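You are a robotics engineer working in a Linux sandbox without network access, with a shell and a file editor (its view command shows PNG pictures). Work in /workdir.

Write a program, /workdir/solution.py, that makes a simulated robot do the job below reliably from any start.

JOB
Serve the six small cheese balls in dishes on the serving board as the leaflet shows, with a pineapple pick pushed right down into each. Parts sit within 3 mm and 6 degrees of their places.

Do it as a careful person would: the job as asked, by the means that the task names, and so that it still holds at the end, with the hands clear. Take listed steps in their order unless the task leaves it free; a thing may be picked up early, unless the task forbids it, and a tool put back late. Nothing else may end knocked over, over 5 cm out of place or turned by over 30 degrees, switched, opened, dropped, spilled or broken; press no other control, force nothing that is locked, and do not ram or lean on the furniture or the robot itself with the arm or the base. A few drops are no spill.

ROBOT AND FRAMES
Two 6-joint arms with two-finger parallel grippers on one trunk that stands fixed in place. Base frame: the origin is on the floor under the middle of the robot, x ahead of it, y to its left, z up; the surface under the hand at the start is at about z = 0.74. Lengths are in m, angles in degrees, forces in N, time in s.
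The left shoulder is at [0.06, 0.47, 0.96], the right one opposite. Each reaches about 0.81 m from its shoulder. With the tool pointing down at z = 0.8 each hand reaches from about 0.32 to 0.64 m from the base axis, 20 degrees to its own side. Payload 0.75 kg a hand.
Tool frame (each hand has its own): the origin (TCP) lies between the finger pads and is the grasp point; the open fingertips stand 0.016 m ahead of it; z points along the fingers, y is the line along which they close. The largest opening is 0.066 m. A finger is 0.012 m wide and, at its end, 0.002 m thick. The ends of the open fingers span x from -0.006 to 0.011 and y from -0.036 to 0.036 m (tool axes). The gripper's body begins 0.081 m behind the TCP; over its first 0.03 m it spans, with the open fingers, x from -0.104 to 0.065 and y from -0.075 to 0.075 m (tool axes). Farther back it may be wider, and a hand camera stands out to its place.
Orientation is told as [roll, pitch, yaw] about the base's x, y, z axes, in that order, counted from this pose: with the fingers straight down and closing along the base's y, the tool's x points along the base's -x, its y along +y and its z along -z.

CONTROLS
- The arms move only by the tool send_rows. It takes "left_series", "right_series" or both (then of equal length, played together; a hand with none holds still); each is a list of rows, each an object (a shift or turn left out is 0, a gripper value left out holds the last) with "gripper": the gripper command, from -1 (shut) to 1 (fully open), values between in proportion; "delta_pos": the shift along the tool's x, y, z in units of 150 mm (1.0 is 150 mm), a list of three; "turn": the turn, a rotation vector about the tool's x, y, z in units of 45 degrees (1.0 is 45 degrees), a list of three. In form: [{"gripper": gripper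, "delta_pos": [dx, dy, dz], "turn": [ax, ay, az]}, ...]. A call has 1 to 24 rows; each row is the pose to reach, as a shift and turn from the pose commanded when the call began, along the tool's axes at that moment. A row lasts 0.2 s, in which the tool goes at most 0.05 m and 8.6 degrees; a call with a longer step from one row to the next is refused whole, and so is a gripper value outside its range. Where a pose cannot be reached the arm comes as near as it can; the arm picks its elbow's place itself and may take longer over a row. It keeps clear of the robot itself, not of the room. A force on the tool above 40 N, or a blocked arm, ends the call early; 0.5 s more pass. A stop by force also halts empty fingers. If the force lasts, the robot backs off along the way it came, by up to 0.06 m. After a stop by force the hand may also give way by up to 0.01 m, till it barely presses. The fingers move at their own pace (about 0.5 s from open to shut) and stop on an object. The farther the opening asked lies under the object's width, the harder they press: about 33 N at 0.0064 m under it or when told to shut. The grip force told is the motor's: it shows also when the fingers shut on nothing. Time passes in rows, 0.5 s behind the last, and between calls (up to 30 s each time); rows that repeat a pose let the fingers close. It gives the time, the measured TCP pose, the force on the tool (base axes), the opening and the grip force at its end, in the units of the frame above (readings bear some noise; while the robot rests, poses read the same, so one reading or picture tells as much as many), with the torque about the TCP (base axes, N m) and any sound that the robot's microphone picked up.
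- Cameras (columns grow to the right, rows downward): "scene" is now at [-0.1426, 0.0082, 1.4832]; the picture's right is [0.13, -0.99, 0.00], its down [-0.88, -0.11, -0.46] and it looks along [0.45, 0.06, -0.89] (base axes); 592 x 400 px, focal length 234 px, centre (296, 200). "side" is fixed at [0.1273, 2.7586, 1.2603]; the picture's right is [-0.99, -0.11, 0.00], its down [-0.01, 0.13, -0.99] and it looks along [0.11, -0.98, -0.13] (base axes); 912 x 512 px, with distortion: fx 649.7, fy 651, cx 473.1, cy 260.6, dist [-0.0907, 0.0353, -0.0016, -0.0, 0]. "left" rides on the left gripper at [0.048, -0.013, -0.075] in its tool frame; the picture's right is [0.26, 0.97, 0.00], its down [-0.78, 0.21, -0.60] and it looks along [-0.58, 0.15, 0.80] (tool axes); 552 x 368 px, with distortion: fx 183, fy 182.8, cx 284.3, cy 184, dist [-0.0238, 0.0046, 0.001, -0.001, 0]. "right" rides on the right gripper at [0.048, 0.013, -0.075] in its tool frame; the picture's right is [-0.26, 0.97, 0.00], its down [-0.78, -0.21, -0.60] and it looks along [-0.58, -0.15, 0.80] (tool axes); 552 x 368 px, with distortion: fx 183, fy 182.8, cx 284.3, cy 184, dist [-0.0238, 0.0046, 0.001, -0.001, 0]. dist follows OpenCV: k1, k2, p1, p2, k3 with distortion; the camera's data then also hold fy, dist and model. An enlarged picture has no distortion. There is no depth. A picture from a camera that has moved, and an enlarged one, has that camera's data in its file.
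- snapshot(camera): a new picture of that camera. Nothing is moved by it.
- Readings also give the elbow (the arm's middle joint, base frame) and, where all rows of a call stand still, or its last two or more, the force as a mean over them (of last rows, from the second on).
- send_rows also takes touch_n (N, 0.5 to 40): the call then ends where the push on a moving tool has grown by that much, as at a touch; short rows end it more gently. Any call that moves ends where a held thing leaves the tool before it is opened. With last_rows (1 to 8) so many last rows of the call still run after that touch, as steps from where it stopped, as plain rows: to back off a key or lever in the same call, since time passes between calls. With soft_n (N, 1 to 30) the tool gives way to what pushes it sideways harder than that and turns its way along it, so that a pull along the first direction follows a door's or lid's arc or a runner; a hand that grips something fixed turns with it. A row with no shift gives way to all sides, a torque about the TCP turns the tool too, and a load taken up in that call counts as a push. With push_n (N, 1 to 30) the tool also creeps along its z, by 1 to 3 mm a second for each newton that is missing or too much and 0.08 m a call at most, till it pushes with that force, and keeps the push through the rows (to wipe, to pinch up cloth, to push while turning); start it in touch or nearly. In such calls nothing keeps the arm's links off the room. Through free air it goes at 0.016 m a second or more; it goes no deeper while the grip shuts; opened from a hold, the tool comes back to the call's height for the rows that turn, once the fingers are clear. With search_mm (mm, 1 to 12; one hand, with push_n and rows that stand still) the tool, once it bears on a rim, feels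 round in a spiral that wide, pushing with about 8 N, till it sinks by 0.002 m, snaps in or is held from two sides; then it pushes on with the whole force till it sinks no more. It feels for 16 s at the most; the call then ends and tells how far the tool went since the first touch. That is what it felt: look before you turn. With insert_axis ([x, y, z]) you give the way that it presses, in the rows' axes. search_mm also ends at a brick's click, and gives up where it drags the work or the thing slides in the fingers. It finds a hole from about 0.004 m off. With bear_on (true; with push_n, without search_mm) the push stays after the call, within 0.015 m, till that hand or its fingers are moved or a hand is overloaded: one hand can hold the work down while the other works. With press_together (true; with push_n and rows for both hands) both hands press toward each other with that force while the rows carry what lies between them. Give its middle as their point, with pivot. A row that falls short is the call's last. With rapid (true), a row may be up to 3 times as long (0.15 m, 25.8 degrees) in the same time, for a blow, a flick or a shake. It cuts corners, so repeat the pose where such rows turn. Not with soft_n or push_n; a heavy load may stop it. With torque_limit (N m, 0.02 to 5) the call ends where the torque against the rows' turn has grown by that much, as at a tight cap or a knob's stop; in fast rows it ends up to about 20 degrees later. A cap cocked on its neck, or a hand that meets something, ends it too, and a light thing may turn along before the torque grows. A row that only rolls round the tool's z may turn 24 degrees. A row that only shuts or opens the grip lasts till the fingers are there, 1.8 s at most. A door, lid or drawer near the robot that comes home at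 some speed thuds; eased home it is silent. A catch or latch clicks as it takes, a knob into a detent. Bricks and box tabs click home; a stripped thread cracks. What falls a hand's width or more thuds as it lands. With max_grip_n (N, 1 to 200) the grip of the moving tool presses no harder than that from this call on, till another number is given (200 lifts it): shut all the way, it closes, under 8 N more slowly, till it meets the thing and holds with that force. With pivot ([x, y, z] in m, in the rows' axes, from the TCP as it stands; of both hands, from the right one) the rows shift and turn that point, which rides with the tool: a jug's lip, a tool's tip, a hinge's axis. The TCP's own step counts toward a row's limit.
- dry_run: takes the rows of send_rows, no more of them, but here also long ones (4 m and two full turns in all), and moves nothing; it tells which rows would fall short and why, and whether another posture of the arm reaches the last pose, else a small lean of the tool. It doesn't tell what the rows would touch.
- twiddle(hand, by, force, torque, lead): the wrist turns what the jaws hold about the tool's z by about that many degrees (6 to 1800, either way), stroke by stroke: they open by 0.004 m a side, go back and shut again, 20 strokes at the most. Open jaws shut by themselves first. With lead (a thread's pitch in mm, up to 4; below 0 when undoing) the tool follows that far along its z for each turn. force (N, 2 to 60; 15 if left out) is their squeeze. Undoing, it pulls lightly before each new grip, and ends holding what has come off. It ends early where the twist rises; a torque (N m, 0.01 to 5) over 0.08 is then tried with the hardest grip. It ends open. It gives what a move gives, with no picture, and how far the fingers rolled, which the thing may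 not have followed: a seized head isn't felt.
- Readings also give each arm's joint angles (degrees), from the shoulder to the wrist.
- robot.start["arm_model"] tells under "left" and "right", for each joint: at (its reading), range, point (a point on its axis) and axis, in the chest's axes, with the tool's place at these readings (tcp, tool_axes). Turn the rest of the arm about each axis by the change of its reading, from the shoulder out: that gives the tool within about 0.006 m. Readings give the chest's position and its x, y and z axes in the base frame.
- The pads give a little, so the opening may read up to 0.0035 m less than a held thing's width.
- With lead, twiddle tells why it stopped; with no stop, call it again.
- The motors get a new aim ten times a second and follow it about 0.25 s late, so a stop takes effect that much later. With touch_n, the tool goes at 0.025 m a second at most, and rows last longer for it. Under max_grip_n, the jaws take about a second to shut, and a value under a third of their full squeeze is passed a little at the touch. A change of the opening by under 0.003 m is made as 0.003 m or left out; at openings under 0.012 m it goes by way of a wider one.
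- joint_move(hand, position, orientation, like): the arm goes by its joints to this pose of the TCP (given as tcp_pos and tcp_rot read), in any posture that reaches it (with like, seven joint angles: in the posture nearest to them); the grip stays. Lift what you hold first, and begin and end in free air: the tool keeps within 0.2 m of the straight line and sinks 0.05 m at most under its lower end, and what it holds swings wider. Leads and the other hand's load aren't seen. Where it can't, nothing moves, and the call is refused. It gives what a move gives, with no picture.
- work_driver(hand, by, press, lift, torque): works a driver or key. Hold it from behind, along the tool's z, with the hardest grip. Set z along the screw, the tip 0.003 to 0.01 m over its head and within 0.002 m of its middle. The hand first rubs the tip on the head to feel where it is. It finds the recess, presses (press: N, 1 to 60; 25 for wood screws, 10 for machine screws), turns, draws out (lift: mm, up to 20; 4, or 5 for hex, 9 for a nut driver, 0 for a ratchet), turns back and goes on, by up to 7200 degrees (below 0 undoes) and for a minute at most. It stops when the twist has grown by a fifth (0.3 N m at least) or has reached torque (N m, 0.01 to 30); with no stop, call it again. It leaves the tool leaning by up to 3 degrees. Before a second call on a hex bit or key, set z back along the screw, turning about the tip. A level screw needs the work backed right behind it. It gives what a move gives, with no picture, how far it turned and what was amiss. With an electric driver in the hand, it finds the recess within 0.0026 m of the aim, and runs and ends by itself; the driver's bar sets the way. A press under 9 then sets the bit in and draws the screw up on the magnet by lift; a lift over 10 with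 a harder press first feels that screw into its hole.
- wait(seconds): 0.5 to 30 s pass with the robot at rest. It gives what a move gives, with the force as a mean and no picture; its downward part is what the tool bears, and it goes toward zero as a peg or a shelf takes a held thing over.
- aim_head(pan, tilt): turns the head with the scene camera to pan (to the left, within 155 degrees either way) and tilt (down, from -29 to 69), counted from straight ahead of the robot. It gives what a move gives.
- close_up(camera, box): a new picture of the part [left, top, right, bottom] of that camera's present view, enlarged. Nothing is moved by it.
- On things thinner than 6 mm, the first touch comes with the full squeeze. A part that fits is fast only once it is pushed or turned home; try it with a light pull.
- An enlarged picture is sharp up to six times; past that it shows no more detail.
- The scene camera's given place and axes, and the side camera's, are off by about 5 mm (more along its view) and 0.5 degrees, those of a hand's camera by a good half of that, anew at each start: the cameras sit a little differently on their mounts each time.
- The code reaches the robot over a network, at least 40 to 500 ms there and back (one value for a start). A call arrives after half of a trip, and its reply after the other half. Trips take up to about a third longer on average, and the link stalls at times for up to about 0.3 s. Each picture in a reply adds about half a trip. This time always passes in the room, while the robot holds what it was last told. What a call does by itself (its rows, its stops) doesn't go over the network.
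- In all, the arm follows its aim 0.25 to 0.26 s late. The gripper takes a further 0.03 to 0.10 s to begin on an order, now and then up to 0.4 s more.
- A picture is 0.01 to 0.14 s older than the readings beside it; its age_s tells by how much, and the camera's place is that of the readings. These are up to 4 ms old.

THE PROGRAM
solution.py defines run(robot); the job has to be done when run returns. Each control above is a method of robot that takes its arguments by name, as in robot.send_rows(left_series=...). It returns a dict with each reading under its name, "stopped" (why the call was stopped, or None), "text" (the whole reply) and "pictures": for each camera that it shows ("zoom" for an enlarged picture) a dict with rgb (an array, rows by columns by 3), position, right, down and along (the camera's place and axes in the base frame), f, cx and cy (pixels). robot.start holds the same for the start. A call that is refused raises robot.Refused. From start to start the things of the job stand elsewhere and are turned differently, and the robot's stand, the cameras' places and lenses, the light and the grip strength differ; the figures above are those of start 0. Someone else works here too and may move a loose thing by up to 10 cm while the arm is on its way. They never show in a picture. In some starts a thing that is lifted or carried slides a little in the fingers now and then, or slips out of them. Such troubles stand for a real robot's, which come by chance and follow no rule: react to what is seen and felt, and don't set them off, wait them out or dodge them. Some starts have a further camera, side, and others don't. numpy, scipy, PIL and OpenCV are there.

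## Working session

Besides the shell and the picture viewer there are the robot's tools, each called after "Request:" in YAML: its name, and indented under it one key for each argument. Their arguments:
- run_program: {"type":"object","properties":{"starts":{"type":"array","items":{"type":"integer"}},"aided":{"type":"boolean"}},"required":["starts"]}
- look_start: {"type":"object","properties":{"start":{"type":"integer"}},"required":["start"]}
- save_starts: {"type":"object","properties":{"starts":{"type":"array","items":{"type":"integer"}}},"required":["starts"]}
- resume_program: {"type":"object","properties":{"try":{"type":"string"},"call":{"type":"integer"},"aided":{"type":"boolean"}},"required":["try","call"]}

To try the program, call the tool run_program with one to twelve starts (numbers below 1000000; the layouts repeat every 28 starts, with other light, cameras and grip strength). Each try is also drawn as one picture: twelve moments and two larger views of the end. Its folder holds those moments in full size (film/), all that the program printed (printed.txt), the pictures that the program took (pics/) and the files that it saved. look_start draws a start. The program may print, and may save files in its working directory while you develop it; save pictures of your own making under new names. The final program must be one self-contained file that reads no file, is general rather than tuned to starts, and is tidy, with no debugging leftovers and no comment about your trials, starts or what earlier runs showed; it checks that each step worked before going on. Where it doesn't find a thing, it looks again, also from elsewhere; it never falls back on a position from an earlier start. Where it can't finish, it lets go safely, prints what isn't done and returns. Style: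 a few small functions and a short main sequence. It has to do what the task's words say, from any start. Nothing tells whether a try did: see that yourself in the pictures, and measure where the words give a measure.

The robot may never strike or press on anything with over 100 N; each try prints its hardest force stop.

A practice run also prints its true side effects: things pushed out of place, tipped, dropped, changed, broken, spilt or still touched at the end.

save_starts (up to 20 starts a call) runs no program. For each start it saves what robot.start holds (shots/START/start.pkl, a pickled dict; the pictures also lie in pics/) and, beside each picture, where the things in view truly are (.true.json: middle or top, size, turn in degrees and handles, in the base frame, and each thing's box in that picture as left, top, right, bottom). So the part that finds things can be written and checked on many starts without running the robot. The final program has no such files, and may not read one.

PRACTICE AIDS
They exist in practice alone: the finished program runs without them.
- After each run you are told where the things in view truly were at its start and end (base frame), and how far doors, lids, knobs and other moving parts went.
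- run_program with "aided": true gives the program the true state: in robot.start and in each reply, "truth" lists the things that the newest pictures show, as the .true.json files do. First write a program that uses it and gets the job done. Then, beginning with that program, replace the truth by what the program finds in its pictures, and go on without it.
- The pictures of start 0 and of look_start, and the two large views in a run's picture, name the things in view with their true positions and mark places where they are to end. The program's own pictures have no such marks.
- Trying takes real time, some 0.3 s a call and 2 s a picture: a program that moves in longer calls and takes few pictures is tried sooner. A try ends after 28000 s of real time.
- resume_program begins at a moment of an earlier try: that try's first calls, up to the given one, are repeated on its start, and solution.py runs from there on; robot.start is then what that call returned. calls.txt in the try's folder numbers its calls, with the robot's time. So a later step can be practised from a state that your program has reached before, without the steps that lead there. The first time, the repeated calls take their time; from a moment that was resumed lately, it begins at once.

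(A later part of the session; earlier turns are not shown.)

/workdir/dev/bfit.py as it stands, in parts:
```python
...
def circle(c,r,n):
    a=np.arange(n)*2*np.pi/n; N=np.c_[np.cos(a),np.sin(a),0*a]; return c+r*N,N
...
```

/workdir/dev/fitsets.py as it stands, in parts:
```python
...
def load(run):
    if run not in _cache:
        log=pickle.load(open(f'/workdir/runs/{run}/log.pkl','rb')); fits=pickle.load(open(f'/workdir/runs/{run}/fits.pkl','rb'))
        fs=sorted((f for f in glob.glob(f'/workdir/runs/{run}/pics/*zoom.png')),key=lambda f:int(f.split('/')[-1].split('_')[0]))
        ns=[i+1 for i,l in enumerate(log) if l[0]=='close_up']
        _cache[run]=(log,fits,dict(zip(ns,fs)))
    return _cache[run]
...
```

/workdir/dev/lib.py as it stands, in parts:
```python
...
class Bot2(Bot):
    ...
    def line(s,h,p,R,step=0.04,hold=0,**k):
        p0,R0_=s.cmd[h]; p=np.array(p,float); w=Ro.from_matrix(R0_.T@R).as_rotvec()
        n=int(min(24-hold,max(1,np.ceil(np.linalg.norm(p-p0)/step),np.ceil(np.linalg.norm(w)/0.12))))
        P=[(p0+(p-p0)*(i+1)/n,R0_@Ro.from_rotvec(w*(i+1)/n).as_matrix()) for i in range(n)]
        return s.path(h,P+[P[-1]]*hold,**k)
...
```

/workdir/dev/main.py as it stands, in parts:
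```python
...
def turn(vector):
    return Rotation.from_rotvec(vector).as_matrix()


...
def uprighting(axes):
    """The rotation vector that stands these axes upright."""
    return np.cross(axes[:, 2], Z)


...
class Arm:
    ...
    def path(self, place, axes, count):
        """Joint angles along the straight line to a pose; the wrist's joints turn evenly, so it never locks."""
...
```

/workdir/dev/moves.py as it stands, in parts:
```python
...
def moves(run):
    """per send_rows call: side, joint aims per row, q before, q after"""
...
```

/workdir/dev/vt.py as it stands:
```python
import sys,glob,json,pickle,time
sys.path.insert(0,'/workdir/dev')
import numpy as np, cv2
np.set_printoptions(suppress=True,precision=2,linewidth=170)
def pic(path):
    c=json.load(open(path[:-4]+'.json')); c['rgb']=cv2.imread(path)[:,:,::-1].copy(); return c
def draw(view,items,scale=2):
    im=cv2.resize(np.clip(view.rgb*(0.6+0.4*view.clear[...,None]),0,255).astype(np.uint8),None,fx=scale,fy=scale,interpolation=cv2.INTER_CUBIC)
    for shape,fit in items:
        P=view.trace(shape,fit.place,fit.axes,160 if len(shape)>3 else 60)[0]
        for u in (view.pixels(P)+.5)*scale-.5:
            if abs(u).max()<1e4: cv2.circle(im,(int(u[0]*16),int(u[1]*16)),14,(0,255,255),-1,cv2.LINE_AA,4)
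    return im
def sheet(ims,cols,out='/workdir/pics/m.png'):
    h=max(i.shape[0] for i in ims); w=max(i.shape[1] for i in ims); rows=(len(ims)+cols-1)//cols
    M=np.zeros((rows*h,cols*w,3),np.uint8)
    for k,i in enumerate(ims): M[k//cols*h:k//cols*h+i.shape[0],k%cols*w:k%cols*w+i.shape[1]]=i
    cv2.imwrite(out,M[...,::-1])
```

```bash
cd /workdir; cat > dev/brief.sh <<'E'
#!/bin/bash
# brief view of a run
grep -v -E '^   [0-9]+ (board|rim|coat|cherry|go|grip|fingers|leaflet)|learn|find_board|TEXT.*snap' runs/$1/out.txt | sed -E -e 's/STOPPED ([0-9]+).*/STOPPED \1/' -e 's/ [0-9]+s [0-9]+s\]/]/' -e 's/\.[0-9]? +/ /g' -e 's/check misfit/m/' -e 's/choose //' -e 's/ \[[0-9, ]{16}\]//' | cut -c1-200 | awk '/\] m /{printf " %s\n",$0; next} /lean/{printf "%s",$0; next} {print "\n* "$0}' | grep -v '^$'
E
chmod +x dev/brief.sh; for s in 2 8; do echo == $s; dev/brief.sh 019_start$s; done
```

```text
== 2
* [52] survey dish(287,219,758,0) dish(404,299,758,0) dish(509,433,758,0) dish(286,377,758,0) dish(408,449,758,0) dish(592,214,758,0)
[52] left dish [592 214 758 ] lean 20 seat 1 goal 1 [77] m 0.08
[77] left dish [509 433 758 ] lean 20 seat 0 goal 0 [104] m 0.43
[104] left dish [405 299 758 ] lean 20 seat 2 goal 2 [126] m 0.25
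[126] left dish [408 449 758 ] lean 20 seat 3 goal 3 [152] m 0.17
[152] left dish [287 219 758 ] lean 20 seat 4 goal 4 [175] m 0.40
[175] left dish [286 378 758 ] lean 20 seat 5 goal 5 [194] m 0.19
* [201] survey papri(322,-333,760,0) papri(323,-265,760,0) pecan(325,-197,760,0) chive(395,-266,760,0) pecan(394,-334,760,0) chive(397,-198,760,0) pecan(494,653,760,0)
[201] right pecan ball [ 325 -197 760 ] lean 30 seat 3 goal 3
* pecan ball: the hand does not get there
* [232] survey papri(322,-333,760,0) papri(323,-265,760,0) chive(395,-266,760,0) pecan(394,-334,760,0) chive(397,-198,760,0) pecan(493,652,760,0)
[232] right pecan ball [ 0 -0 -5.1] lean 30 seat 3 goal 3 [249] m 0.96
[249] right pecan ball [ 394 -334 760 ] lean 25 seat 0 goal 0 [275] m 0.27
[275] left pecan ball [421 111 773 ] lean 20 seat 3 goal 3 [295] m 0.58
[295] right chive ball [ 397 -198 760 ] lean 20 seat 2 goal 5[321] left chive ball [419 34 773 ] lean 20 seat 2 goal 2 [342] m 0.53
[342] right chive ball [ 395 -266 760 ] lean 25 seat 1 goal 5[371] left chive ball [340 111 773 ] lean 20 seat 5 goal 5 [400] m 1.10
[400] left chive ball [498 111 773 ] lean 20 seat 5 goal 5 [417] m 0.69
[417] right paprika ball [ 324 -265 760 ] lean 25 seat 4 goal 4 [447] m 0.44
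[447] right paprika ball [ 322 -333 760 ] lean 25 seat 1 goal 1 [475] m 0.37
* [482] survey pick(520,-287,767,-15) pick(511,-331,767,-16) pick(539,-198,767,-11) pick(529,-243,767,-16) pick(548,-154,767,-10) pick(557,-110,767,-10)
[482] right pick [ 511 -331 767.5] lean 20 seat 0 goal 4[505] left pick [341 38 797.5] lean 25 seat 4 goal 4 [538] m 0.48
[538] right pick [ 520 -287 767.5] lean 20 seat 0 goal 3[565] left pick [341 36 797.5] lean 20 seat 3 goal 3 [599] m 0.91
[599] right pick [ 539 -198 767.5] lean 20 seat 0 goal 5[626] left pick [419 112 797.5] lean 20 seat 3 goal 3 [646] m 0.29
[646] left pick [341 36 797.5] lean 20 seat 1 goal 1 [681] m 0.42
[681] right pick [ 529 -243 767.5] lean 20 seat 0 goal 5[713] left pick [341 38 797.5] lean 20 seat 5 goal 5 [746] m 0.73
[746] right pick [ 557 -110 767.5] lean 20 seat 2 goal 2 [778] m 1.60
[778] left pick [497 112 797.5] lean 20 seat 5 goal 5 [802] m 1.00
[802] left pick [497 112 797.5] lean 20 seat 5 goal 5 [816] m 0.30
[816] right pick [ 548 -154 767.5] lean 20 seat 0 goal 0 [849] m 0.59
[849] right pick [419 37 797.5] lean 20 seat 2 goal 2
* pick: the hand does not get there
* [874] survey pick(419,35,797,0)
[874] right pick [420 36 797.5] lean 25 seat 2 goal 2 [895] m 1.95
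[895] left pick [420 36 797.5] lean 20 seat 2 goal 2 [914] m 0.87
* All six are served.
* END calls 918 sim 1884 real 2316
== 8
* [52] survey dish(407,283,758,0) dish(623,317,758,0) dish(511,299,758,0) dish(417,404,758,0) dish(525,412,758,0) dish(741,287,758,0)
[52] left dish [624 317 758 ] lean 30 seat 4 goal 4 [72] m 0.07
[72] left dish [511 299 758 ] lean 25 seat 5 goal 5 [92] m 0.11
[92] left dish [525 412 758 ] lean 20 seat 0 goal 0 [113] m 0.23
[113] left dish [407 283 758 ] lean 20 seat 1 goal 1 [134] m 0.10
[134] left dish [417 404 758 ] lean 20 seat 2 goal 2 [153] m 0.17
[153] left dish [741 287 758 ] lean 45 seat 3 goal 3 [175] m 0.20
* [182] survey papri(392,-321,760,0) papri(422,-261,760,0) pecan(452,-200,760,0) pecan(456,-353,760,0) chive(486,-292,760,0) chive(515,-231,760,0)
[182] right pecan ball [ 452 -200 760 ] lean 25 seat 0 goal 3[203] left pecan ball [387 77 773 ] lean 20 seat 0 goal 0 [222] m 0.57
[222] right pecan ball [ 456 -353 760 ] lean 25 seat 2 goal 3[252] left pecan ball [453 34 773 ] lean 20 seat 3 goal 3 [282] m 1.02
[282] left pecan ball [495 96 773 ] lean 20 seat 3 goal 3 [297] m 0.78
[297] right chive ball [ 515 -232 760 ] lean 25 seat 2 goal 5
* chive ball: the chive ball is not where it was seen
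* [315] survey papri(392,-321,760,0) papri(422,-261,760,0) chive(472,-238,760,0) chive(486,-292,760,0)
[315] right chive ball [ 486 -292 760 ] lean 25 seat 2 goal 5[336] left chive ball [454 34 773 ] lean 25 seat 5 goal 5 [362] m 0.65
[362] right chive ball [ 472 -238 760 ] lean 25 seat 2 goal 2 [389] m 0.75
[389] left chive ball [454 33 773 ] lean 20 seat 2 goal 2 [408] m 0.78
[408] right paprika ball [ 422 -261 760 ] lean 25 seat 4 goal 1[434] left paprika ball [519 -9 773 ] lean 30 seat 1 goal 1 [464] m 0.96
[464] right paprika ball [ 392 -321 760 ] lean 25 seat 4 goal 4 [489] m 0.73
[489] right paprika ball [518 -8 773 ] lean 30 seat 4 goal 4 [506] m 1.34
[506] right paprika ball [518 -8 773 ] lean 30 seat 4 goal 4 [520] m 0.26
[520] left paprika ball [429 139 773 ] lean 20 seat 1 goal 1 [541] m 0.83
[541] left paprika ball [429 139 773 ] lean 20 seat 1 goal 1 [557] m 0.64
* [564] survey pick(640,-201,767,-13) pick(649,-157,767,-12) pick(616,-332,767,-16) pick(608,-376,767,-16) pick(624,-289,767,-18) pick(633,-244,767,-14)
[564] right pick [ 608 -376 767.5] lean 25 seat 0 goal 5[590] right pick [388 78 797.5] lean 25 seat 4 goal 4 [614] m 1.73
[614] right pick [ 616 -332 767.5] lean 25 seat 2 goal 5[638] right pick [518 -8 797.5] lean 25 seat 4 goal 4 [656] m 0.40
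[656] left pick [453 34 797.5] lean 25 seat 5 goal 5
*    STOPPED 683
* pick: stopped in row 3 (left hand): the held thing left the tool; the commanded pose is now the measured one
* [692] survey pick(560,54,797,-33) pick(641,-201,767,-14) pick(649,-157,767,-9) pick(633,-245,767,-17) pick(624,-289,767,-18)
[692] right pick [ 624 -289 767.5] lean 25 seat 2 goal 3[718] left pick [453 34 797.5] lean 25 seat 2 goal 2
*    STOPPED 738
* pick: stopped in row 3 (left hand): the held thing left the tool; the commanded pose is now the measured one
* [747] survey pick(561,54,797,-33) pick(454,33,797,-33) pick(640,-201,767,-15) pick(649,-157,767,-14) pick(633,-245,767,-16)
[747] right pick [ 633 -245 767.5] lean 25 seat 0 goal 1[777] right pick [454 33 797.5] lean 30 seat 2 goal 2 [796] m 0.76
[796] left pick [561 54 797.5] lean 25 seat 5 goal 5 [813] m 0.35
[813] right pick [388 78 797.5] lean 25 seat 0 goal 0 [836] m 0.77
[836] right pick [ 641 -201 767.5] lean 45 seat 3 goal 3 [868] m 1.33
[868] right pick [ 649 -157 767.5] lean 45 seat 1 goal 1
*    STOPPED 893
* pick: stopped in row 4 (right hand): the held thing left the tool; the commanded pose is now the measured one
* [902] survey pick(453,33,797,-33) pick(429,139,797,-33) pick(494,97,797,-33) pick(388,75,797,-33)
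[902] left pick [388 75 797.5] lean 20 seat 0 goal 0 [920] m 0.37
[920] left pick [453 33 797.5] lean 20 seat 2 goal 2 [935] m 0.60
[935] left pick [429 139 797.5] lean 20 seat 1 goal 1 [953] m 0.37
[953] left pick [494 97 797.5] lean 20 seat 3 goal 3 [968] m 0.64
* All six are served.
* END calls 972 sim 1915 real 2326
```

```bash
cd /workdir; for s in 19 5; do echo == $s; dev/brief.sh 019_start$s; done
```

```text
== 19
* [49] survey dish(406,205,758,0) dish(487,412,758,0) dish(493,232,758,0) dish(346,362,758,0) dish(259,328,758,0)
[49] left dish [493 232 758 ] lean 30 seat 4 goal 4 [71] m 0.06
[71] left dish [406 205 758 ] lean 20 seat 5 goal 5 [91] m 0.38
[91] left dish [487 412 758 ] lean 20 seat 2 goal 2 [114] m 0.08
[114] left dish [346 362 758 ] lean 20 seat 0 goal 0 [135] m 0.06
[135] left dish [259 328 758 ] lean 20 seat 1 goal 1 [157] m 0.12
* [166] survey dish(218,198,758,0) dish(414,602,758,0) dish(847,514,758,0) dish(831,381,758,0)
[166] right dish [218 198 758 ] lean 40 seat 3 goal 3
*    TEXT 173 right hand out of reach, approached as far as the arm can: row 2 (row 2: the arm would meet the robot's body; short by 0.01 m and 0 degrees)
*    TEXT 174 right hand out of reach, approached as far as the arm can: row 3 (row 3: the arm would meet the robot's body; short by 0.006 m and 0 degrees)
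*    TEXT 175 right hand out of reach, approached as far as the arm can: row 3 (row 3: the arm would meet the robot's body; short by 0.017 m and 1 degrees)
*    TEXT 176 right hand out of reach, approached as far as the arm can: row 3 (row 3: the arm would meet the robot's body; short by 0.013 m and 1 degrees)
* dish: the hand does not get there
* dish: row 1 steps farther than a row can; nothing moved
* dish: row 1 steps farther than a row can; nothing moved
* dish: row 1 steps farther than a row can; nothing moved
* dish: row 1 steps farther than a row can; nothing moved
* dish: row 1 steps farther than a row can; nothing moved
* dish: row 1 steps farther than a row can; nothing moved
* dish: row 1 steps farther than a row can; nothing moved
* Not done: dish on 1 seats, and what follows.
* END calls 184 sim 384 real 448
== 5
* [52] survey dish(529,278,758,0) dish(390,243,758,0) dish(317,290,758,0) dish(482,477,758,0) dish(529,361,758,0) dish(264,386,758,0)
[52] left dish [529 278 758 ] lean 25 seat 1 goal 1 [71] m 0.03
[71] left dish [529 361 758 ] lean 20 seat 4 goal 4 [94] m 0.05
[94] left dish [482 477 758 ] lean 20 seat 0 goal 0 [119] m 0.16
[119] left dish [390 243 758 ] lean 20 seat 2 goal 2 [139] m 0.04
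[139] left dish [317 290 758 ] lean 25 seat 5 goal 5 [161] m 0.03
[161] left dish [264 386 758 ] lean 15 seat 3 goal 3 [184] m 0.17
* [191] survey papri(321,-237,760,0) pecan(292,-176,760,0) chive(385,-207,760,0) chive(357,-146,760,0) papri(349,-298,760,0) pecan(414,-268,760,0)
[191] left pecan ball [ 292 -176 760 ] lean 35 seat 0 goal 0 [212] m 0.22
[212] right pecan ball [ 414 -268 760 ] lean 20 seat 3 goal 3 [235] m 1.07
[235] left pecan ball [451 29 773 ] lean 20 seat 3 goal 3 [256] m 0.37
[256] left chive ball [ 357 -146 760 ] lean 35 seat 2 goal 2 [277] m 0.73
[277] right chive ball [ 385 -207 760 ] lean 20 seat 5 goal 5
* chive ball: a part does not show on its seat
* [313] survey papri(321,-237,760,0) papri(349,-298,760,0) chive(438,104,773,-170) chive(374,16,773,-170)
[313] left chive ball [438 104 773 ] lean 15 seat 2 goal 2 [326] m 0.60
[326] left chive ball [374 16 773 ] lean 20 seat 5 goal 5 [340] m 1.01
[340] left chive ball [374 16 773 ] lean 20 seat 5 goal 5 [354] m 0.28
[354] right paprika ball [ 321 -237 760 ] lean 35 seat 1 goal 1 [380] m 0.25
[380] right paprika ball [ 349 -298 760 ] lean 25 seat 4 goal 4 [404] m 0.38
* [411] survey pick(532,-267,767,-3) pick(537,-311,767,0) pick(542,-356,767,-5) pick(516,-134,767,0) pick(521,-178,767,-1) pick(526,-222,767,-2)
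[411] right pick [ 542 -356 767.5] lean 20 seat 5 goal 1[432] left pick [374 16 797.5] lean 25 seat 1 goal 1 [465] m 0.59
[465] right pick [ 537 -311 767.5] lean 20 seat 5 goal 0[492] left pick [373 16 797.5] lean 20 seat 0 goal 0 [519] m 0.38
[519] right pick [ 532 -267 767.5] lean 20 seat 5 goal 2[545] left pick [373 16 797.5] lean 20 seat 2 goal 2 [578] m 0.66
[578] right pick [ 526 -223 767.5] lean 25 seat 3 goal 3 [614] m 0.48
[614] right pick [ 521 -178 767.5] lean 25 seat 4 goal 4 [639] m 1.36
[639] right pick [ 516 -134 767.5] lean 20 seat 5 goal 5 [670] m 1.24
[670] left pick [360 89 797.5] lean 20 seat 4 goal 4 [691] m 0.30
[691] left pick [373 15 797.5] lean 20 seat 5 goal 5 [706] m 0.31
* All six are served.
* END calls 710 sim 1402 real 1731
```

View /workdir/runs/019_start8/film.png

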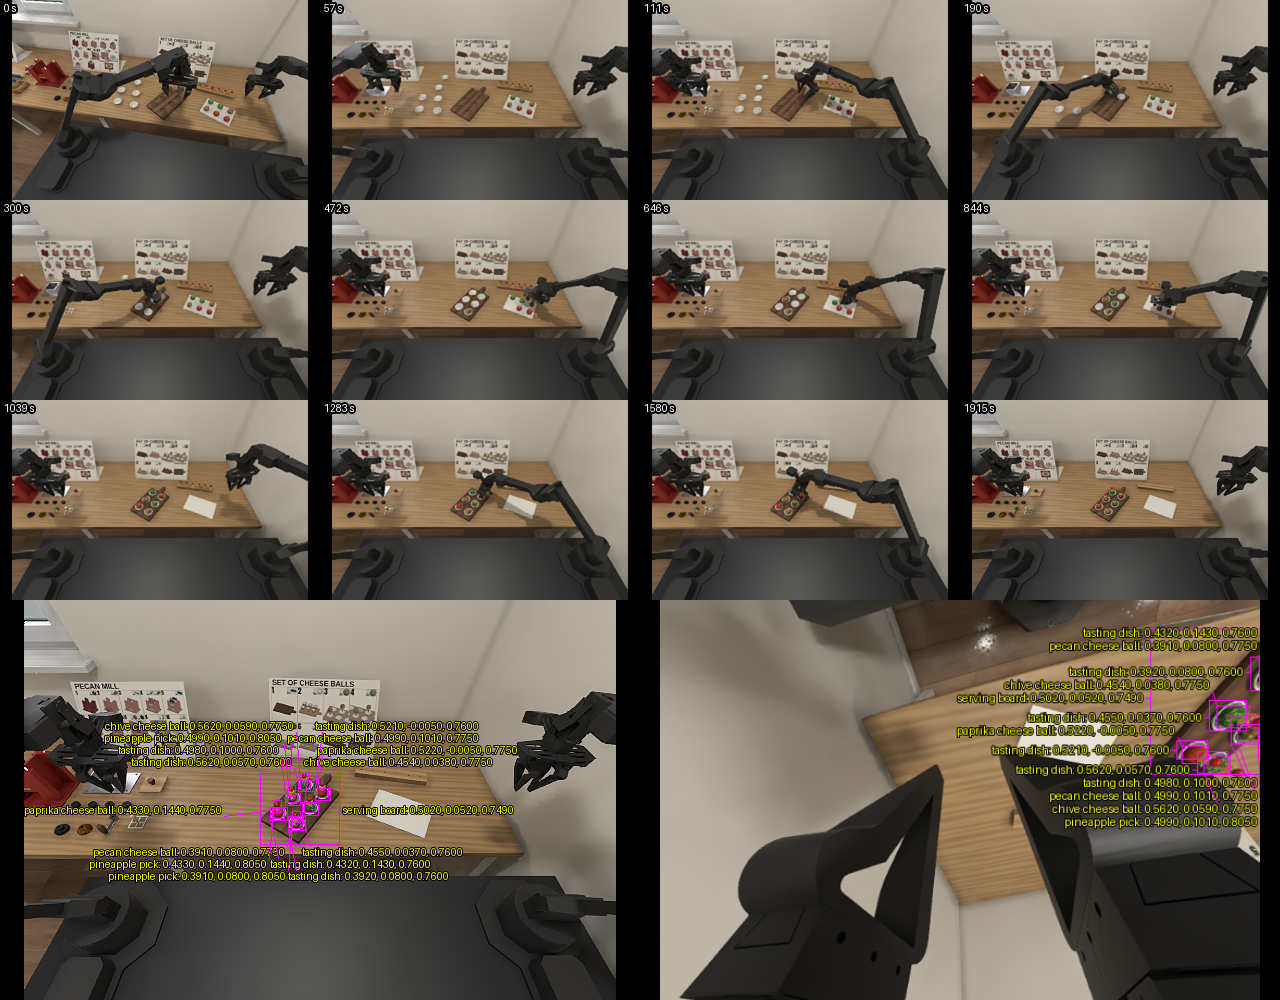

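```bash
cd /workdir; cat > dev/seg.sh <<'E'
#!/bin/bash
awk -v a=$2 -v b=$3 '{n=$1; gsub(/\[/,"",n); if (n=="STOPPED"||n=="TEXT") n=$2; if (n+0>0) cur=n+0; if (cur>=a && cur<=b) print}' runs/$1/out.txt | sed -E -e 's/  +/ /g' -e 's/\[ /[/g' -e 's/(STOPPED [0-9]+).*/\1/' | cut -c1-150
E
chmod +x dev/seg.sh; dev/seg.sh 019_start8 668 684; dev/seg.sh 019_start8 730 740; dev/seg.sh 019_start8 884 894; python3 - <<'E'
import pickle
L=pickle.load(open('/workdir/runs/019_start8/log.pkl','rb'))
for i in (680,681,682,735,736,737,889,890,891,892):
    n,k,r=L[i]; side='right' if 'right_series' in k else 'left'
    rows=k.get(side+'_series',[])
    print(i+1,n,len(rows),r['time'],r[side+'_tcp_pos'],r[side+'_grip_width'],r[side+'_grip_force'],r[side+'_wrist_force'],r.get('heard'),[round(sum(x*x for x in w['delta_pos'])**.5*150) for w in rows])
E
```

```text
 669 go x2 miss [0.5 0.2 -0.4]
 670 grip 1.0 -> 17.1 at [454.6 31.3 797.7] q [-50. -36. 65. 11. 40. -30.]
 674 board q0.62 d[1.2 0.1 0. ] turn[0. -0. 0.] | true [477.1 68.8 758. ] err [-2.7 -3.3 0. ] tilt 0 yaw -34.0
 676 cherry+ q0.62 d[0.5 0. 0.6] turn[0.5 0.5 -0. ] | true [651. -157. 767.5] err [-89.1 211.7 68.7] tilt 0 yaw -101.0
 676 rim q0.94 d[-0.4 -0.5 0.2] turn[-0. 0.3 0. ] | true [562. 57. 769.] err [-2. -3.4 0.2] tilt 0 yaw -84.0
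 676 coat+ q0.45 d[0.6 0.6 -0. ] turn[0. 0. 0.] | true [563. 57. 773.] err [-2.4 -2.8 0.2] tilt 0 yaw -148.0
 677 go x1 miss [-0.6 -0.3 -0.2]
 679 go x1 miss [0.7 0.4 0.7]
 TEXT 681 heard: snap
 681 go x0 miss [0.5 0.1 -0.6]
 682 grip 25.0 -> 26.9 at [558.9 55.1 787.6] q [-39. -22. 39. 2. 52. -11.]
 STOPPED 683
pick: stopped in row 3 (left hand): the held thing left the tool; the commanded pose is now the measured one
 684 grip 31.1 -> 31.1 at [559.1 56. 797.3] q [-39. -23. 38. 2. 53. -11.]
 732 go x3 miss [0.3 -0.3 -1.4]
 733 grip 1.0 -> 17.1 at [454.4 32.7 796.4] q [-49. -36. 65. 11. 40. -29.]
 735 go x2 miss [-0.2 0. 0.1]
 TEXT 736 heard: snap
 736 go x0 miss [-0. 0.1 -0.4]
 737 grip 25.0 -> 26.6 at [452.5 34.6 788.5] q [-49. -36. 66. 11. 39. -28.]
 STOPPED 738
pick: stopped in row 3 (left hand): the held thing left the tool; the commanded pose is now the measured one
 739 grip 31.1 -> 31.1 at [453.5 33.9 802.2] q [-49. -37. 65. 10. 41. -27.]
 884 board q0.43 d[0.5 -0.1 0.4] turn[0. 0. -0.1] | true [477.1 68.8 758. ] err [-2.2 -3.4 0.4] tilt 0 yaw -34.0
 886 cherry+ q0.57 d[0.2 0.1 1.3] turn[0. 0.2 -0. ] | true [433. 140. 831.5] err [-2.4 -2.1 3.1] tilt 1 yaw -34.0
 886 rim q0.91 d[-2.3 0.7 1. ] turn[0.7 -0.8 -0. ] | true [432. 144. 769.] err [-3.3 -3.2 1.5] tilt 0 yaw 147.0
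 886 coat+ q0.85 d[2. 2.1 0.1] turn[0. 0. 0.] | true [433. 145. 773.] err [-2.3 -2. 1.6] tilt 0 yaw -95.0
 888 go x2 miss [0.4 0.2 -0.5]
 890 go x1 miss [0.4 0.5 0.2]
 TEXT 891 heard: snap
 891 go x0 miss [-0.1 0. -0.2]
 892 grip 25.0 -> 26.6 at [429.7 140. 790.7] q [61. -16. 35. -11. 28. 11.]
 STOPPED 893
pick: stopped in row 4 (right hand): the held thing left the tool; the commanded pose is now the measured one
 894 grip 31.5 -> 31.5 at [428.3 139.8 811.5] q [61. -18. 35. -10. 31. 10.]
681 send_rows 6 1342.0 [0.5638, 0.0626, 0.8092] 0.0171 16.4 [-3.6, 2.6, 13.0] snap [2, 4, 6, 8, 10, 10]
682 send_rows 1 1343.1 [0.5614, 0.0644, 0.8021] 0.0269 8.7 [-11.5, 9.5, 9.3] None [0]
683 send_rows 9 1344.8 [0.562, 0.0649, 0.8118] 0.0241 0.1 [11.4, -8.6, 0.8] None [41, 46, 56, 69, 80, 85, 85, 85, 71]
736 send_rows 6 1461.8 [0.4576, 0.0435, 0.8086] 0.0171 12.9 [-7.1, 9.2, 9.9] snap [21, 21, 22, 23, 24, 24]
737 send_rows 1 1463.2 [0.4565, 0.0452, 0.8026] 0.0266 7.1 [-1.1, 1.5, 7.1] None [0]
738 send_rows 9 1464.8 [0.4573, 0.0445, 0.8162] 0.0241 0.0 [-3.8, 3.8, -0.2] None [31, 35, 46, 59, 70, 74, 74, 74, 60]
890 send_rows 5 1767.8 [0.422, 0.1501, 0.8104] 0.0171 12.7 [-1.1, -1.7, -1.8] None [6, 6, 6, 6, 5]
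891 send_rows 6 1769.7 [0.4214, 0.1496, 0.8089] 0.0171 12.7 [5.7, 9.7, 8.6] snap [27, 28, 29, 31, 32, 32]
892 send_rows 1 1771.1 [0.4202, 0.1467, 0.8025] 0.0266 6.0 [-7.5, -14.3, 8.5] None [0]
893 send_rows 9 1773.0 [0.4201, 0.1464, 0.8239] 0.0245 0.1 [-1.8, -3.2, -0.8] None [31, 35, 54, 67, 78, 83, 83, 83, 68]
```

```bash
cd /workdir; cat > dev/acc.py <<'E'
import sys,pickle,numpy as np,re
sys.path.insert(0,'/workdir/dev'); import main as M
np.set_printoptions(suppress=True,precision=1,linewidth=170)
E={'dish':[], 'ball':[], 'balls':[]}
for run in sys.argv[1:]:
    log=pickle.load(open(f'/workdir/runs/{run}/log.pkl','rb')); fits=pickle.load(open(f'/workdir/runs/{run}/fits.pkl','rb'))
    checks={int(m[1]):float(m[2]) for m in re.finditer(r'\[(\d+) \S+ \S+\] check misfit (\S+)',open(f'/workdir/runs/{run}/out.txt').read())}
    board=None; by={}
    for f in fits:
        if f[1]=='board': board=f[-1]
        by.setdefault(f[0],[]).append((f,board))
    for n,mis in checks.items():
        F={f[1]:f for f,b in by[n]}; b=by[n][0][1]; T=log[n-1][2]['truth']
        if 'coat+' not in F: continue
        near=lambda key,p:min((np.array(t['centre']) for t in T if key in t['name']),key=lambda c:M.norm(c-p))
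        rim,ball=F['rim'][-1],F['coat+'][-1]; seats=b[0]+M.SEATS@b[1].T; k=M.norm(seats-rim[0],axis=1).argmin()
        tb=[t for t in T if 'board' in t['name']][0]; R=M.turn(np.radians(tb['yaw'])*M.Z); ts=np.array(tb['centre'])+R@(M.SEATS[k]-0.03*M.X)
        td,tl=near('dish',rim[0]),near('ball',ball[0])
        m1,m2=(ball[0]-rim[0])[:2]*1e3,(ball[0]-seats[k])[:2]*1e3; t1,t2=(tl-td)[:2]*1e3,(tl-ts)[:2]*1e3
        cam=F['rim'][3]; fw=-cam[:2,1]/M.norm(cam[:2,1]); B=np.array([fw,[-fw[1],fw[0]]])
        E['ball'].append(B@(m1-t1)); E['balls'].append(B@(m2-t2))
        if mis>0.7: print(run[4:],n,'pick' if 'cherry+' in F else 'ball','m%.2f'%mis,'q%.2f'%ball[2],'vs dish',m1,t1,'vs seat',m2,t2, 'tilt %.1f high %.1f'%(np.degrees(M.norm(M.uprighting(F['cherry+'][-1][1]))),(F['cherry+'][-1][0][2]-ball[0][2])*1e3-24.5) if 'cherry+' in F else '')
for k in ('ball','balls'): print(k,np.mean(E[k],0),np.std(E[k],0),len(E[k]))
E
python3 dev/acc.py 019_start2 019_start8 019_start5
```

```text
start2 249 ball m0.96 q0.57 vs dish [1.4 2.2] [2. 2.] vs seat [1.3 2.6] [2. 1.] 
start2 400 ball m1.10 q0.59 vs dish [ 3.  -0.4] [2. 0.] vs seat [ 3.2 -0.9] [ 3. -1.] 
start2 599 pick m0.91 q0.67 vs dish [-1.2 -0.4] [-2.  0.] vs seat [-2.2 -1.1] [-2. -1.] tilt 0.7 high 0.7
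start2 746 pick m0.73 q0.60 vs dish [-2.2  0.2] [-2.  0.] vs seat [-2.1 -0.2] [-2. -1.] tilt 0.9 high 1.7
start2 778 pick m1.60 q0.59 vs dish [-0.5  3.4] [0. 3.] vs seat [0.4 4.8] [1. 5.] tilt 0.3 high 0.4
start2 802 pick m1.00 q0.66 vs dish [ 2.7 -0.4] [ 3. -1.] vs seat [ 2.9 -0.6] [ 3. -2.] tilt 0.8 high 1.2
start2 895 pick m1.95 q0.55 vs dish [1.  3.9] [1. 3.] vs seat [2.1 5.5] [2. 4.] tilt 0.4 high -0.0
start2 914 pick m0.87 q0.52 vs dish [-2.4 -0.3] [-3.  0.] vs seat [-1.3  1.7] [-2.  1.] tilt 0.6 high 0.7
start8 282 ball m1.02 q0.61 vs dish [ 1.9 -2.4] [ 1. -2.] vs seat [ 0.5 -1.6] [-0.4 -1.3] 
start8 297 ball m0.78 q0.63 vs dish [-1.8  1.4] [-2.  2.] vs seat [-1.8  1.5] [-2.4  1.7] 
start8 389 ball m0.75 q0.55 vs dish [-0.6  2.1] [-1.  1.] vs seat [-1.8  1.3] [-1.9 -0.3] 
start8 408 ball m0.78 q0.61 vs dish [0.1 1.3] [-1.  2.] vs seat [-1.7  1.6] [-1.9  1.7] 
start8 464 ball m0.96 q0.81 vs dish [ 2.5 -0.8] [2. 0.] vs seat [ 2.6 -1.2] [ 2.3 -0.9] 
start8 489 ball m0.73 q0.83 vs dish [1.4 1.7] [0. 1.] vs seat [0.2 1.1] [-1.5  1.3] 
start8 506 ball m1.34 q0.84 vs dish [3.5 2. ] [3. 2.] vs seat [2.2 0.9] [1.5 1.3] 
start8 541 ball m0.83 q0.84 vs dish [0.3 2.5] [0. 3.] vs seat [-0.8  2.4] [-1.7  2.1] 
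start8 614 pick m1.73 q0.78 vs dish [2.1 3.4] [2. 3.] vs seat [3.  4.3] [2.5 4.3] tilt 0.3 high 1.0
start8 796 pick m0.76 q0.59 vs dish [-0.6  0.6] [-1.  0.] vs seat [-2.2  0.8] [-1.9 -0.3] tilt 0.6 high 0.8
start8 836 pick m0.77 q0.57 vs dish [-1.   2.3] [-2.  1.] vs seat [-0.3  1.6] [-1.2  0.1] tilt 0.6 high 0.4
start8 868 pick m1.33 q0.63 vs dish [-2.3 -2.7] [-2. -1.] vs seat [-2.7 -3.1] [-2.4 -1.3] tilt 1.8 high 3.1
start5 235 ball m1.07 q0.66 vs dish [ 0.9 -1.5] [ 0. -2.] vs seat [ 2.  -2.5] [ 0.9 -2.8] 
start5 277 ball m0.73 q0.60 vs dish [1.3 0.7] [1. 3.] vs seat [1.4 1.7] [2.1 3.4] 
start5 340 ball m1.01 q0.61 vs dish [-2.9  0.3] [-3.  0.] vs seat [-3.  -0.6] [-2.5 -1. ] 
start5 639 pick m1.36 q0.77 vs dish [-2.  3.] [-2.  2.] vs seat [-2.1  3.5] [-2.6  1. ] tilt 1.0 high 0.9
start5 670 pick m1.24 q0.56 vs dish [ 1.6 -2.9] [ 1. -2.] vs seat [ 1.5 -3.7] [ 1.5 -3. ] tilt 0.5 high 3.1
ball [-0.6  0.1] [0.5 0.6] 58
balls [-0.5 -0. ] [0.8 0.7] 58
```

```bash
cd /workdir; dev/seg.sh 019_start2 386 400; dev/seg.sh 019_start2 758 778;  dev/seg.sh 019_start2 876 895; dev/seg.sh 019_start8 490 506; python3 - <<'E'
import pickle,numpy as np
L=pickle.load(open('/workdir/runs/019_start2/log.pkl','rb'))
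for i in list(range(389,400)):
    n,k,r=L[i]; side='right' if 'right_series' in k else 'left'
    print(i+1,n,r.get(side+'_tcp_pos'),r.get(side+'_tcp_rot'),r.get(side+'_grip_width'),[t['centre'] for t in r.get('truth',[]) if 'chive' in t['name']])
E
```

```text
 387 board q0.60 d[2.4 1.1 -0.5] turn[0.1 0. -0.5] | true [420. 70. 758.] err [0.6 3.7 -0.5] tilt 0 yaw 0.0
 389 coat+ q0.62 d[-0.1 0.3 3.3] turn[0. 0. 0.] | true [498. 107. 814.] err [-0.7 3.8 1.9] tilt 2 yaw 20.0
 389 rim q0.92 d[-0.2 -0.4 1. ] turn[-0.4 0.1 0. ] | true [499. 107. 769.] err [-0.3 3.7 0.5] tilt 0 yaw -18.0
 393 go x4 miss [-0.7 0.3 -0.7]
 396 go x3 miss [0.8 -0.2 -0. ]
 397 grip 43.0 -> 42.0 at [501.2 108.3 771. ] q [-38. -35. 67. -3. 39. 2.]
 399 board q0.64 d[-0.3 0.1 -0.4] turn[-0. 0.1 0.1] | true [420. 70. 758.] err [0.3 3.9 -0.4] tilt 0 yaw 0.0
 400 rim q0.95 d[0.2 -0.6 0.6] turn[-0.3 -0.1 0. ] | true [499. 107. 769.] err [-0.3 3.8 0. ] tilt 0 yaw -19.0
 400 coat+ q0.59 d[3. -0.4 -0. ] turn[0. 0. 0.] | true [501. 107. 773.] err [0.7 3.4 -0. ] tilt 0 yaw 20.0
[400 825s 996s] check misfit 1.10 [2, 1, 2, 2, 1, 1]
[400 825s 996s] choose left chive ball [498.9 111. 773. ] lean 20 seat 5 goal 5
 760 go x3 miss [-0.9 -0.4 -0.7]
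 761 grip 1.0 -> 17.3 at [557.4 -107.4 765.5] q [31. -23. 45. 18. 54. -55.]
 765 board q0.68 d[-1.1 0.7 0.1] turn[-0. 0. 0.1] | true [420. 70. 758.] err [-1. 5.1 0.1] tilt 0 yaw 0.0
 767 cherry+ q0.49 d[0.1 -1.3 0.3] turn[2.3 -0.3 0. ] | true [422. 34. 840.5] err [-2.3 3.8 1.5] tilt 0 yaw -90.0
 767 rim q0.98 d[0.5 1.2 -0.1] turn[0. 0.2 0. ] | true [421. 34. 769.] err [-1.4 4.3 0. ] tilt 0 yaw 14.0
 767 coat+ q0.47 d[-0.7 0.9 0. ] turn[0. 0. 0.] | true [420. 34. 773.] err [-1.1 5.3 0. ] tilt 0 yaw -34.0
 771 go x4 miss [0.4 -0.2 1.1]
 773 go x1 miss [0.2 0.7 1.1]
 TEXT 774 heard: snap
 774 go x0 miss [0.3 0.8 0. ]
 775 grip 25.0 -> 24.5 at [418.8 38.4 788.1] q [51. -25. 43. 16. 55. -45.]
 777 board q0.58 d[-0.1 -0.1 0.1] turn[-0. 0. -0.] | true [420. 70. 758.] err [-1.1 5. 0.1] tilt 0 yaw 0.0
 778 rim q0.94 d[0.9 1.4 -0.2] turn[-0. 0. -0.] | true [421. 34. 769.] err [-1.2 4.4 -0.1] tilt 0 yaw 14.0
 778 coat+ q0.59 d[-0.5 3.4 0. ] turn[0. 0. 0.] | true [421. 37. 773.] err [-1.7 4.8 -0.1] tilt 0 yaw -39.0
 778 cherry+ q0.70 d[-0.2 0. 0.4] turn[0.1 0.3 -1.1] | true [420. 37. 797.5] err [-0.9 4.8 0.3] tilt 0 yaw -95.0
[778 1601s 1981s] check misfit 1.60 [2, 3, 2, 3, 3, 2]
[778 1601s 1981s] choose left pick [497.9 112.1 797.5] lean 20 seat 5 goal 5
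 878 grip 30.0 -> 30.2 at [418.3 37.1 855.2] q [49. -33. 48. 20. 56. -48.]
 879 board q0.53 d[-1.2 0.9 0.3] turn[-0. -0. 0.1] | true [420. 70. 758.] err [-1.1 4.9 0.3] tilt 0 yaw 0.0
 880 rim q0.95 d[1. 1.7 -0.2] turn[-0.2 0.2 -0. ] | true [421. 34. 769.] err [-1.1 4.5 0.2] tilt 0 yaw 13.0
 880 coat+ q0.56 d[1.3 0.3 0. ] turn[0. 0. 0.] | true [422. 37. 773.] err [-0.8 1.9 0.2] tilt 0 yaw -34.0
 880 cherry+ q0.54 d[-1.3 0.5 4.9] turn[0.6 -0.6 -0.6] | true [422. 37. 797.5] err [-2.2 2.4 5.1] tilt 0 yaw -90.0
 884 go x3 miss [0.5 1.4 2.6]
 885 grip 1.0 -> 17.3 at [420.5 41.3 799.2] q [49. -28. 48. 22. 50. -50.]
 887 go x2 miss [1.4 1.3 2.8]
 891 go x4 miss [1.5 1.8 3.8]
 892 grip 25.0 -> 25.3 at [421.2 41.1 799.1] q [49. -28. 50. 23. 48. -52.]
 894 board q0.50 d[-0. 0. 0.1] turn[-0. -0. -0.] | true [420. 71. 758.] err [-1.1 3.9 0.1] tilt 0 yaw 0.0
 895 rim q0.94 d[1.2 1.6 0.2] turn[-0.1 0.2 0. ] | true [421. 34. 769.] err [-1. 4.5 0.3] tilt 0 yaw 12.0
 895 coat+ q0.55 d[1. 3.9 0. ] turn[0. 0. 0.] | true [422. 37. 773.] err [-1. 5.4 0.3] tilt 1 yaw -34.0
 895 cherry+ q0.75 d[-0.1 -0.1 -0. ] turn[-0.1 0.4 2.2] | true [422. 37. 797.5] err [-1.1 5.4 0.3] tilt 1 yaw -90.0
[895 1832s 2270s] check misfit 1.95 [3, 3, 2, 3, 3, 3]
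[895 1832s 2270s] choose left pick [420. 36. 797.5] lean 20 seat 2 goal 2
 491 grip 43.0 -> 43.4 at [520.3 -8.3 828.8] q [47. -28. 45. -6. 43. 5.]
 492 board q0.54 d[-0.1 0.4 0.7] turn[-0.1 -0. -0.1] | true [477.1 68.8 758. ] err [-2.9 -2.3 0.7] tilt 0 yaw -34.0
 493 rim q0.92 d[-1. -0.6 -0.5] turn[0.5 -0.6 0. ] | true [519. -6. 769.] err [-2.2 -3.2 0.3] tilt 0 yaw 44.0
 493 coat+ q0.84 d[1. 1.7 0.1] turn[0. 0. 0.] | true [519. -5. 773.] err [-1.3 -2.5 0.4] tilt 0 yaw -44.0
 497 go x3 miss [2.4 0.1 1.8]
 498 grip 1.0 -> 36.0 at [522. -6. 772.7] q [47. -23. 47. -7. 36. 6.]
 502 go x4 miss [2.7 0.7 2.6]
 503 grip 43.0 -> 43.0 at [522.2 -6.2 775.7] q [48. -24. 48. -8. 35. 8.]
 505 board q0.52 d[0. -0.3 1. ] turn[-0.1 0. 0.1] | true [477.1 68.8 758. ] err [-2.9 -2.6 1. ] tilt 0 yaw -34.0
 506 rim q0.92 d[-1.3 -1.1 -0.6] turn[0.5 -0.7 0. ] | true [519. -7. 769.] err [-2.5 -2.9 0.5] tilt 0 yaw 48.0
 506 coat+ q0.84 d[3.5 2. 0. ] turn[0. 0. 0.] | true [522. -5. 773.] err [-2. -2.9 0.5] tilt 0 yaw -40.0
[506 1010s 1205s] check misfit 1.34 [2, 1, 2, 2, 1, 2]
[506 1010s 1205s] choose right paprika ball [518.4 -8.8 773. ] lean 30 seat 4 goal 4
390 send_rows [0.5026, 0.1152, 0.79] [-2.2, -18.2, -37.0] 0.0357 [[0.42, 0.034, 0.775], [0.499, 0.109, 0.781]]
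391 send_rows [0.5023, 0.1124, 0.7904] [-2.2, -18.2, -37.1] 0.0357 [[0.42, 0.034, 0.775], [0.499, 0.106, 0.781]]
392 send_rows [0.5031, 0.1121, 0.793] [-2.2, -18.4, -37.3] 0.0357 [[0.42, 0.034, 0.775], [0.5, 0.106, 0.784]]
393 send_rows [0.5025, 0.1133, 0.791] [-2.1, -18.4, -37.4] 0.0357 [[0.42, 0.034, 0.775], [0.499, 0.107, 0.782]]
394 send_rows [0.5036, 0.1127, 0.7867] [-2.0, -18.6, -37.4] 0.0357 [[0.42, 0.034, 0.775], [0.5, 0.107, 0.777]]
395 send_rows [0.504, 0.1129, 0.785] [-2.0, -18.8, -37.3] 0.0357 [[0.42, 0.034, 0.775], [0.501, 0.107, 0.776]]
396 send_rows [0.5039, 0.1131, 0.785] [-2.0, -18.9, -37.3] 0.0357 [[0.42, 0.034, 0.775], [0.501, 0.107, 0.776]]
397 send_rows [0.5037, 0.1124, 0.7854] [-2.2, -19.0, -37.3] 0.042 [[0.42, 0.034, 0.775], [0.501, 0.107, 0.775]]
398 send_rows [0.5034, 0.1125, 0.8335] [-2.2, -19.1, -37.3] 0.0428 [[0.42, 0.034, 0.775], [0.501, 0.107, 0.775]]
399 close_up None None None [[0.42, 0.034, 0.775], [0.501, 0.107, 0.775]]
400 close_up None None None [[0.42, 0.034, 0.775], [0.501, 0.107, 0.775]]
```

```bash
cd /workdir; cat dev/moves.py | head -30; cat dev/plot.py | head -30; python3 -c "import matplotlib; print(matplotlib.__version__)"
```

```text
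from vt import *
import main_v0 as M
def moves(run):
    """per send_rows call: side, joint aims per row, q before, q after"""
    log=pickle.load(open(f'/workdir/runs/{run}/log.pkl','rb')); aim={}; q={}; out=[]
    for i,(n,k,r) in enumerate(log):
        if n=='joint_move': s=k['hand']; aim[s]=(np.array(k['position'])-M.SHOULDERS[s],M.DOWN)
        elif n=='send_rows': s='left' if 'left_series' in k else 'right'
        else: continue
        q1=M.inverse(np.array(r[s+'_tcp_pos'])-M.SHOULDERS[s],M.euler('xyz',*np.radians(r[s+'_tcp_rot']))@M.DOWN)
        if n=='send_rows':
            p,a=aim[s]; A=[(p+a@np.array(w['delta_pos'])*0.15,a@M.turn(np.array(w['turn'])*np.pi/4)) for w in k[s+'_series']]
            out.append(dict(i=i+1,side=s,prev=M.inverse(*aim[s]),aims=np.array([M.inverse(*x) for x in A]),q0=q[s],q1=q1,force=r[s+'_wrist_force'],width=r[s+'_grip_width'],stopped=r['stopped'],gf=r[s+'_grip_force']))
            aim[s]=A[-1]
            if r['stopped']: aim[s]=M.forward(q1-np.r_[M.SAG,0,0,0])
        q[s]=q1
    return out
if __name__=='__main__':
    D=np.degrees
    for m in moves(sys.argv[1]):
        if int(sys.argv[2])<=m['i']<=int(sys.argv[3]):
            print(m['i'],m['side'][0],len(m['aims']),D(m['q1'][:3]).round(),'moved',D(m['q1']-m['q0'])[:3],'lag',D(m['q1']-m['aims'][-1]))
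import numpy as np,cv2
def plot(series,out,w=600,h=260,cols=3):
    ims=[]
    for title,curves in series:
        im=np.full((h,w,3),255,np.uint8); A=np.vstack([np.c_[x,y] for x,y in curves]); lo=A.min(0); hi=A.max(0)+1e-9
        f=lambda x,y:np.c_[40+(np.array(x)-lo[0])/(hi[0]-lo[0])*(w-50),h-15-(np.array(y)-lo[1])/(hi[1]-lo[1])*(h-35)].astype(np.int32)
        for k,(x,y) in enumerate(curves):
            col=[(200,0,0),(0,0,200),(0,150,0),(150,0,150),(0,150,150),(0,0,0)][k%6]
            P=f(x,y); cv2.polylines(im,[P],False,col,1)
            for p in P: cv2.circle(im,tuple(map(int,p)),2,col,-1)
        cv2.putText(im,f'{title} x[{lo[0]:.2f},{hi[0]:.2f}] y[{lo[1]:.2f},{hi[1]:.2f}]',(5,13),0,.45,(0,0,0),1); ims.append(im)
    while len(ims)%cols: ims.append(ims[0]*0)
    cv2.imwrite(out,np.vstack([np.hstack(ims[i:i+cols]) for i in range(0,len(ims),cols)]))Traceback (most recent call last):
  File "<string>", line 1, in <module>
    import matplotlib; print(matplotlib.__version__)
    ^^^^^^^^^^^^^^^^^
ModuleNotFoundError: No module named 'matplotlib'
```

```bash
cd /workdir/dev; sed -i 's/^import main_v0 as M/import main as M/; s/M.forward(q1-np.r_\[M.SAG,0,0,0\])/M.forward(q1-M.LAGS.mean(0)*M.burden(q1))/' moves.py; cat > lag3.py <<'E'
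from moves import *
D=np.degrees
def scatter(series,out,w=620,h=300,cols=3):
    ims=[]
    for title,x,y,c,lo,hi in series:
        im=np.full((h,w,3),255,np.uint8); lo,hi=np.array(lo),np.array(hi)
        f=lambda x,y:(int((x-lo[0])/(hi[0]-lo[0])*w),int(h-(y-lo[1])/(hi[1]-lo[1])*h))
        for g in np.arange(-3,3.1,0.5): cv2.line(im,f(lo[0],g),f(hi[0],g),(150,)*3 if g==0 else (225,)*3); cv2.line(im,f(g,lo[1]),f(g,hi[1]),(150,)*3 if g==0 else (225,)*3)
        for a,b,k in zip(x,y,c): cv2.circle(im,f(np.clip(a,lo[0],hi[0]),b),2,[(200,0,0),(0,0,220),(0,160,0)][k],-1)
        cv2.putText(im,title,(5,13),0,.45,(0,0,0),1); ims.append(im)
    while len(ims)%cols: ims.append(ims[0]*0)
    cv2.imwrite(out,np.vstack([np.hstack(ims[i:i+cols]) for i in range(0,len(ims),cols)]))
S=[]
for run in ('019_start2','019_start8','019_start5'):
    ms=[m for m in moves(run) if 5<=len(m['aims'])<24 and m['side']=='right' and abs(m['aims'][-2]-m['aims'][-3]).max()<1e-6]
    for j in range(3):
        x=[D(m['aims'][-2][j]-m['q0'][j]) for m in ms]; y=[D(m['q1'][j]-m['aims'][-2][j]) for m in ms]
        c=[0 if D(m['q1'][2])<55 else 1 if D(m['q1'][2])<85 else 2 for m in ms]
        S.append((f'{run} j{j}',x,y,c,*[((-1.5,-1),(1.5,1)),((-5,-0.5),(3,3.5)),((-3,-1),(3,2))][j]))
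scatter(S,'/workdir/pics/m.png')
E
python3 lag3.py
```

```text
(no output)
```

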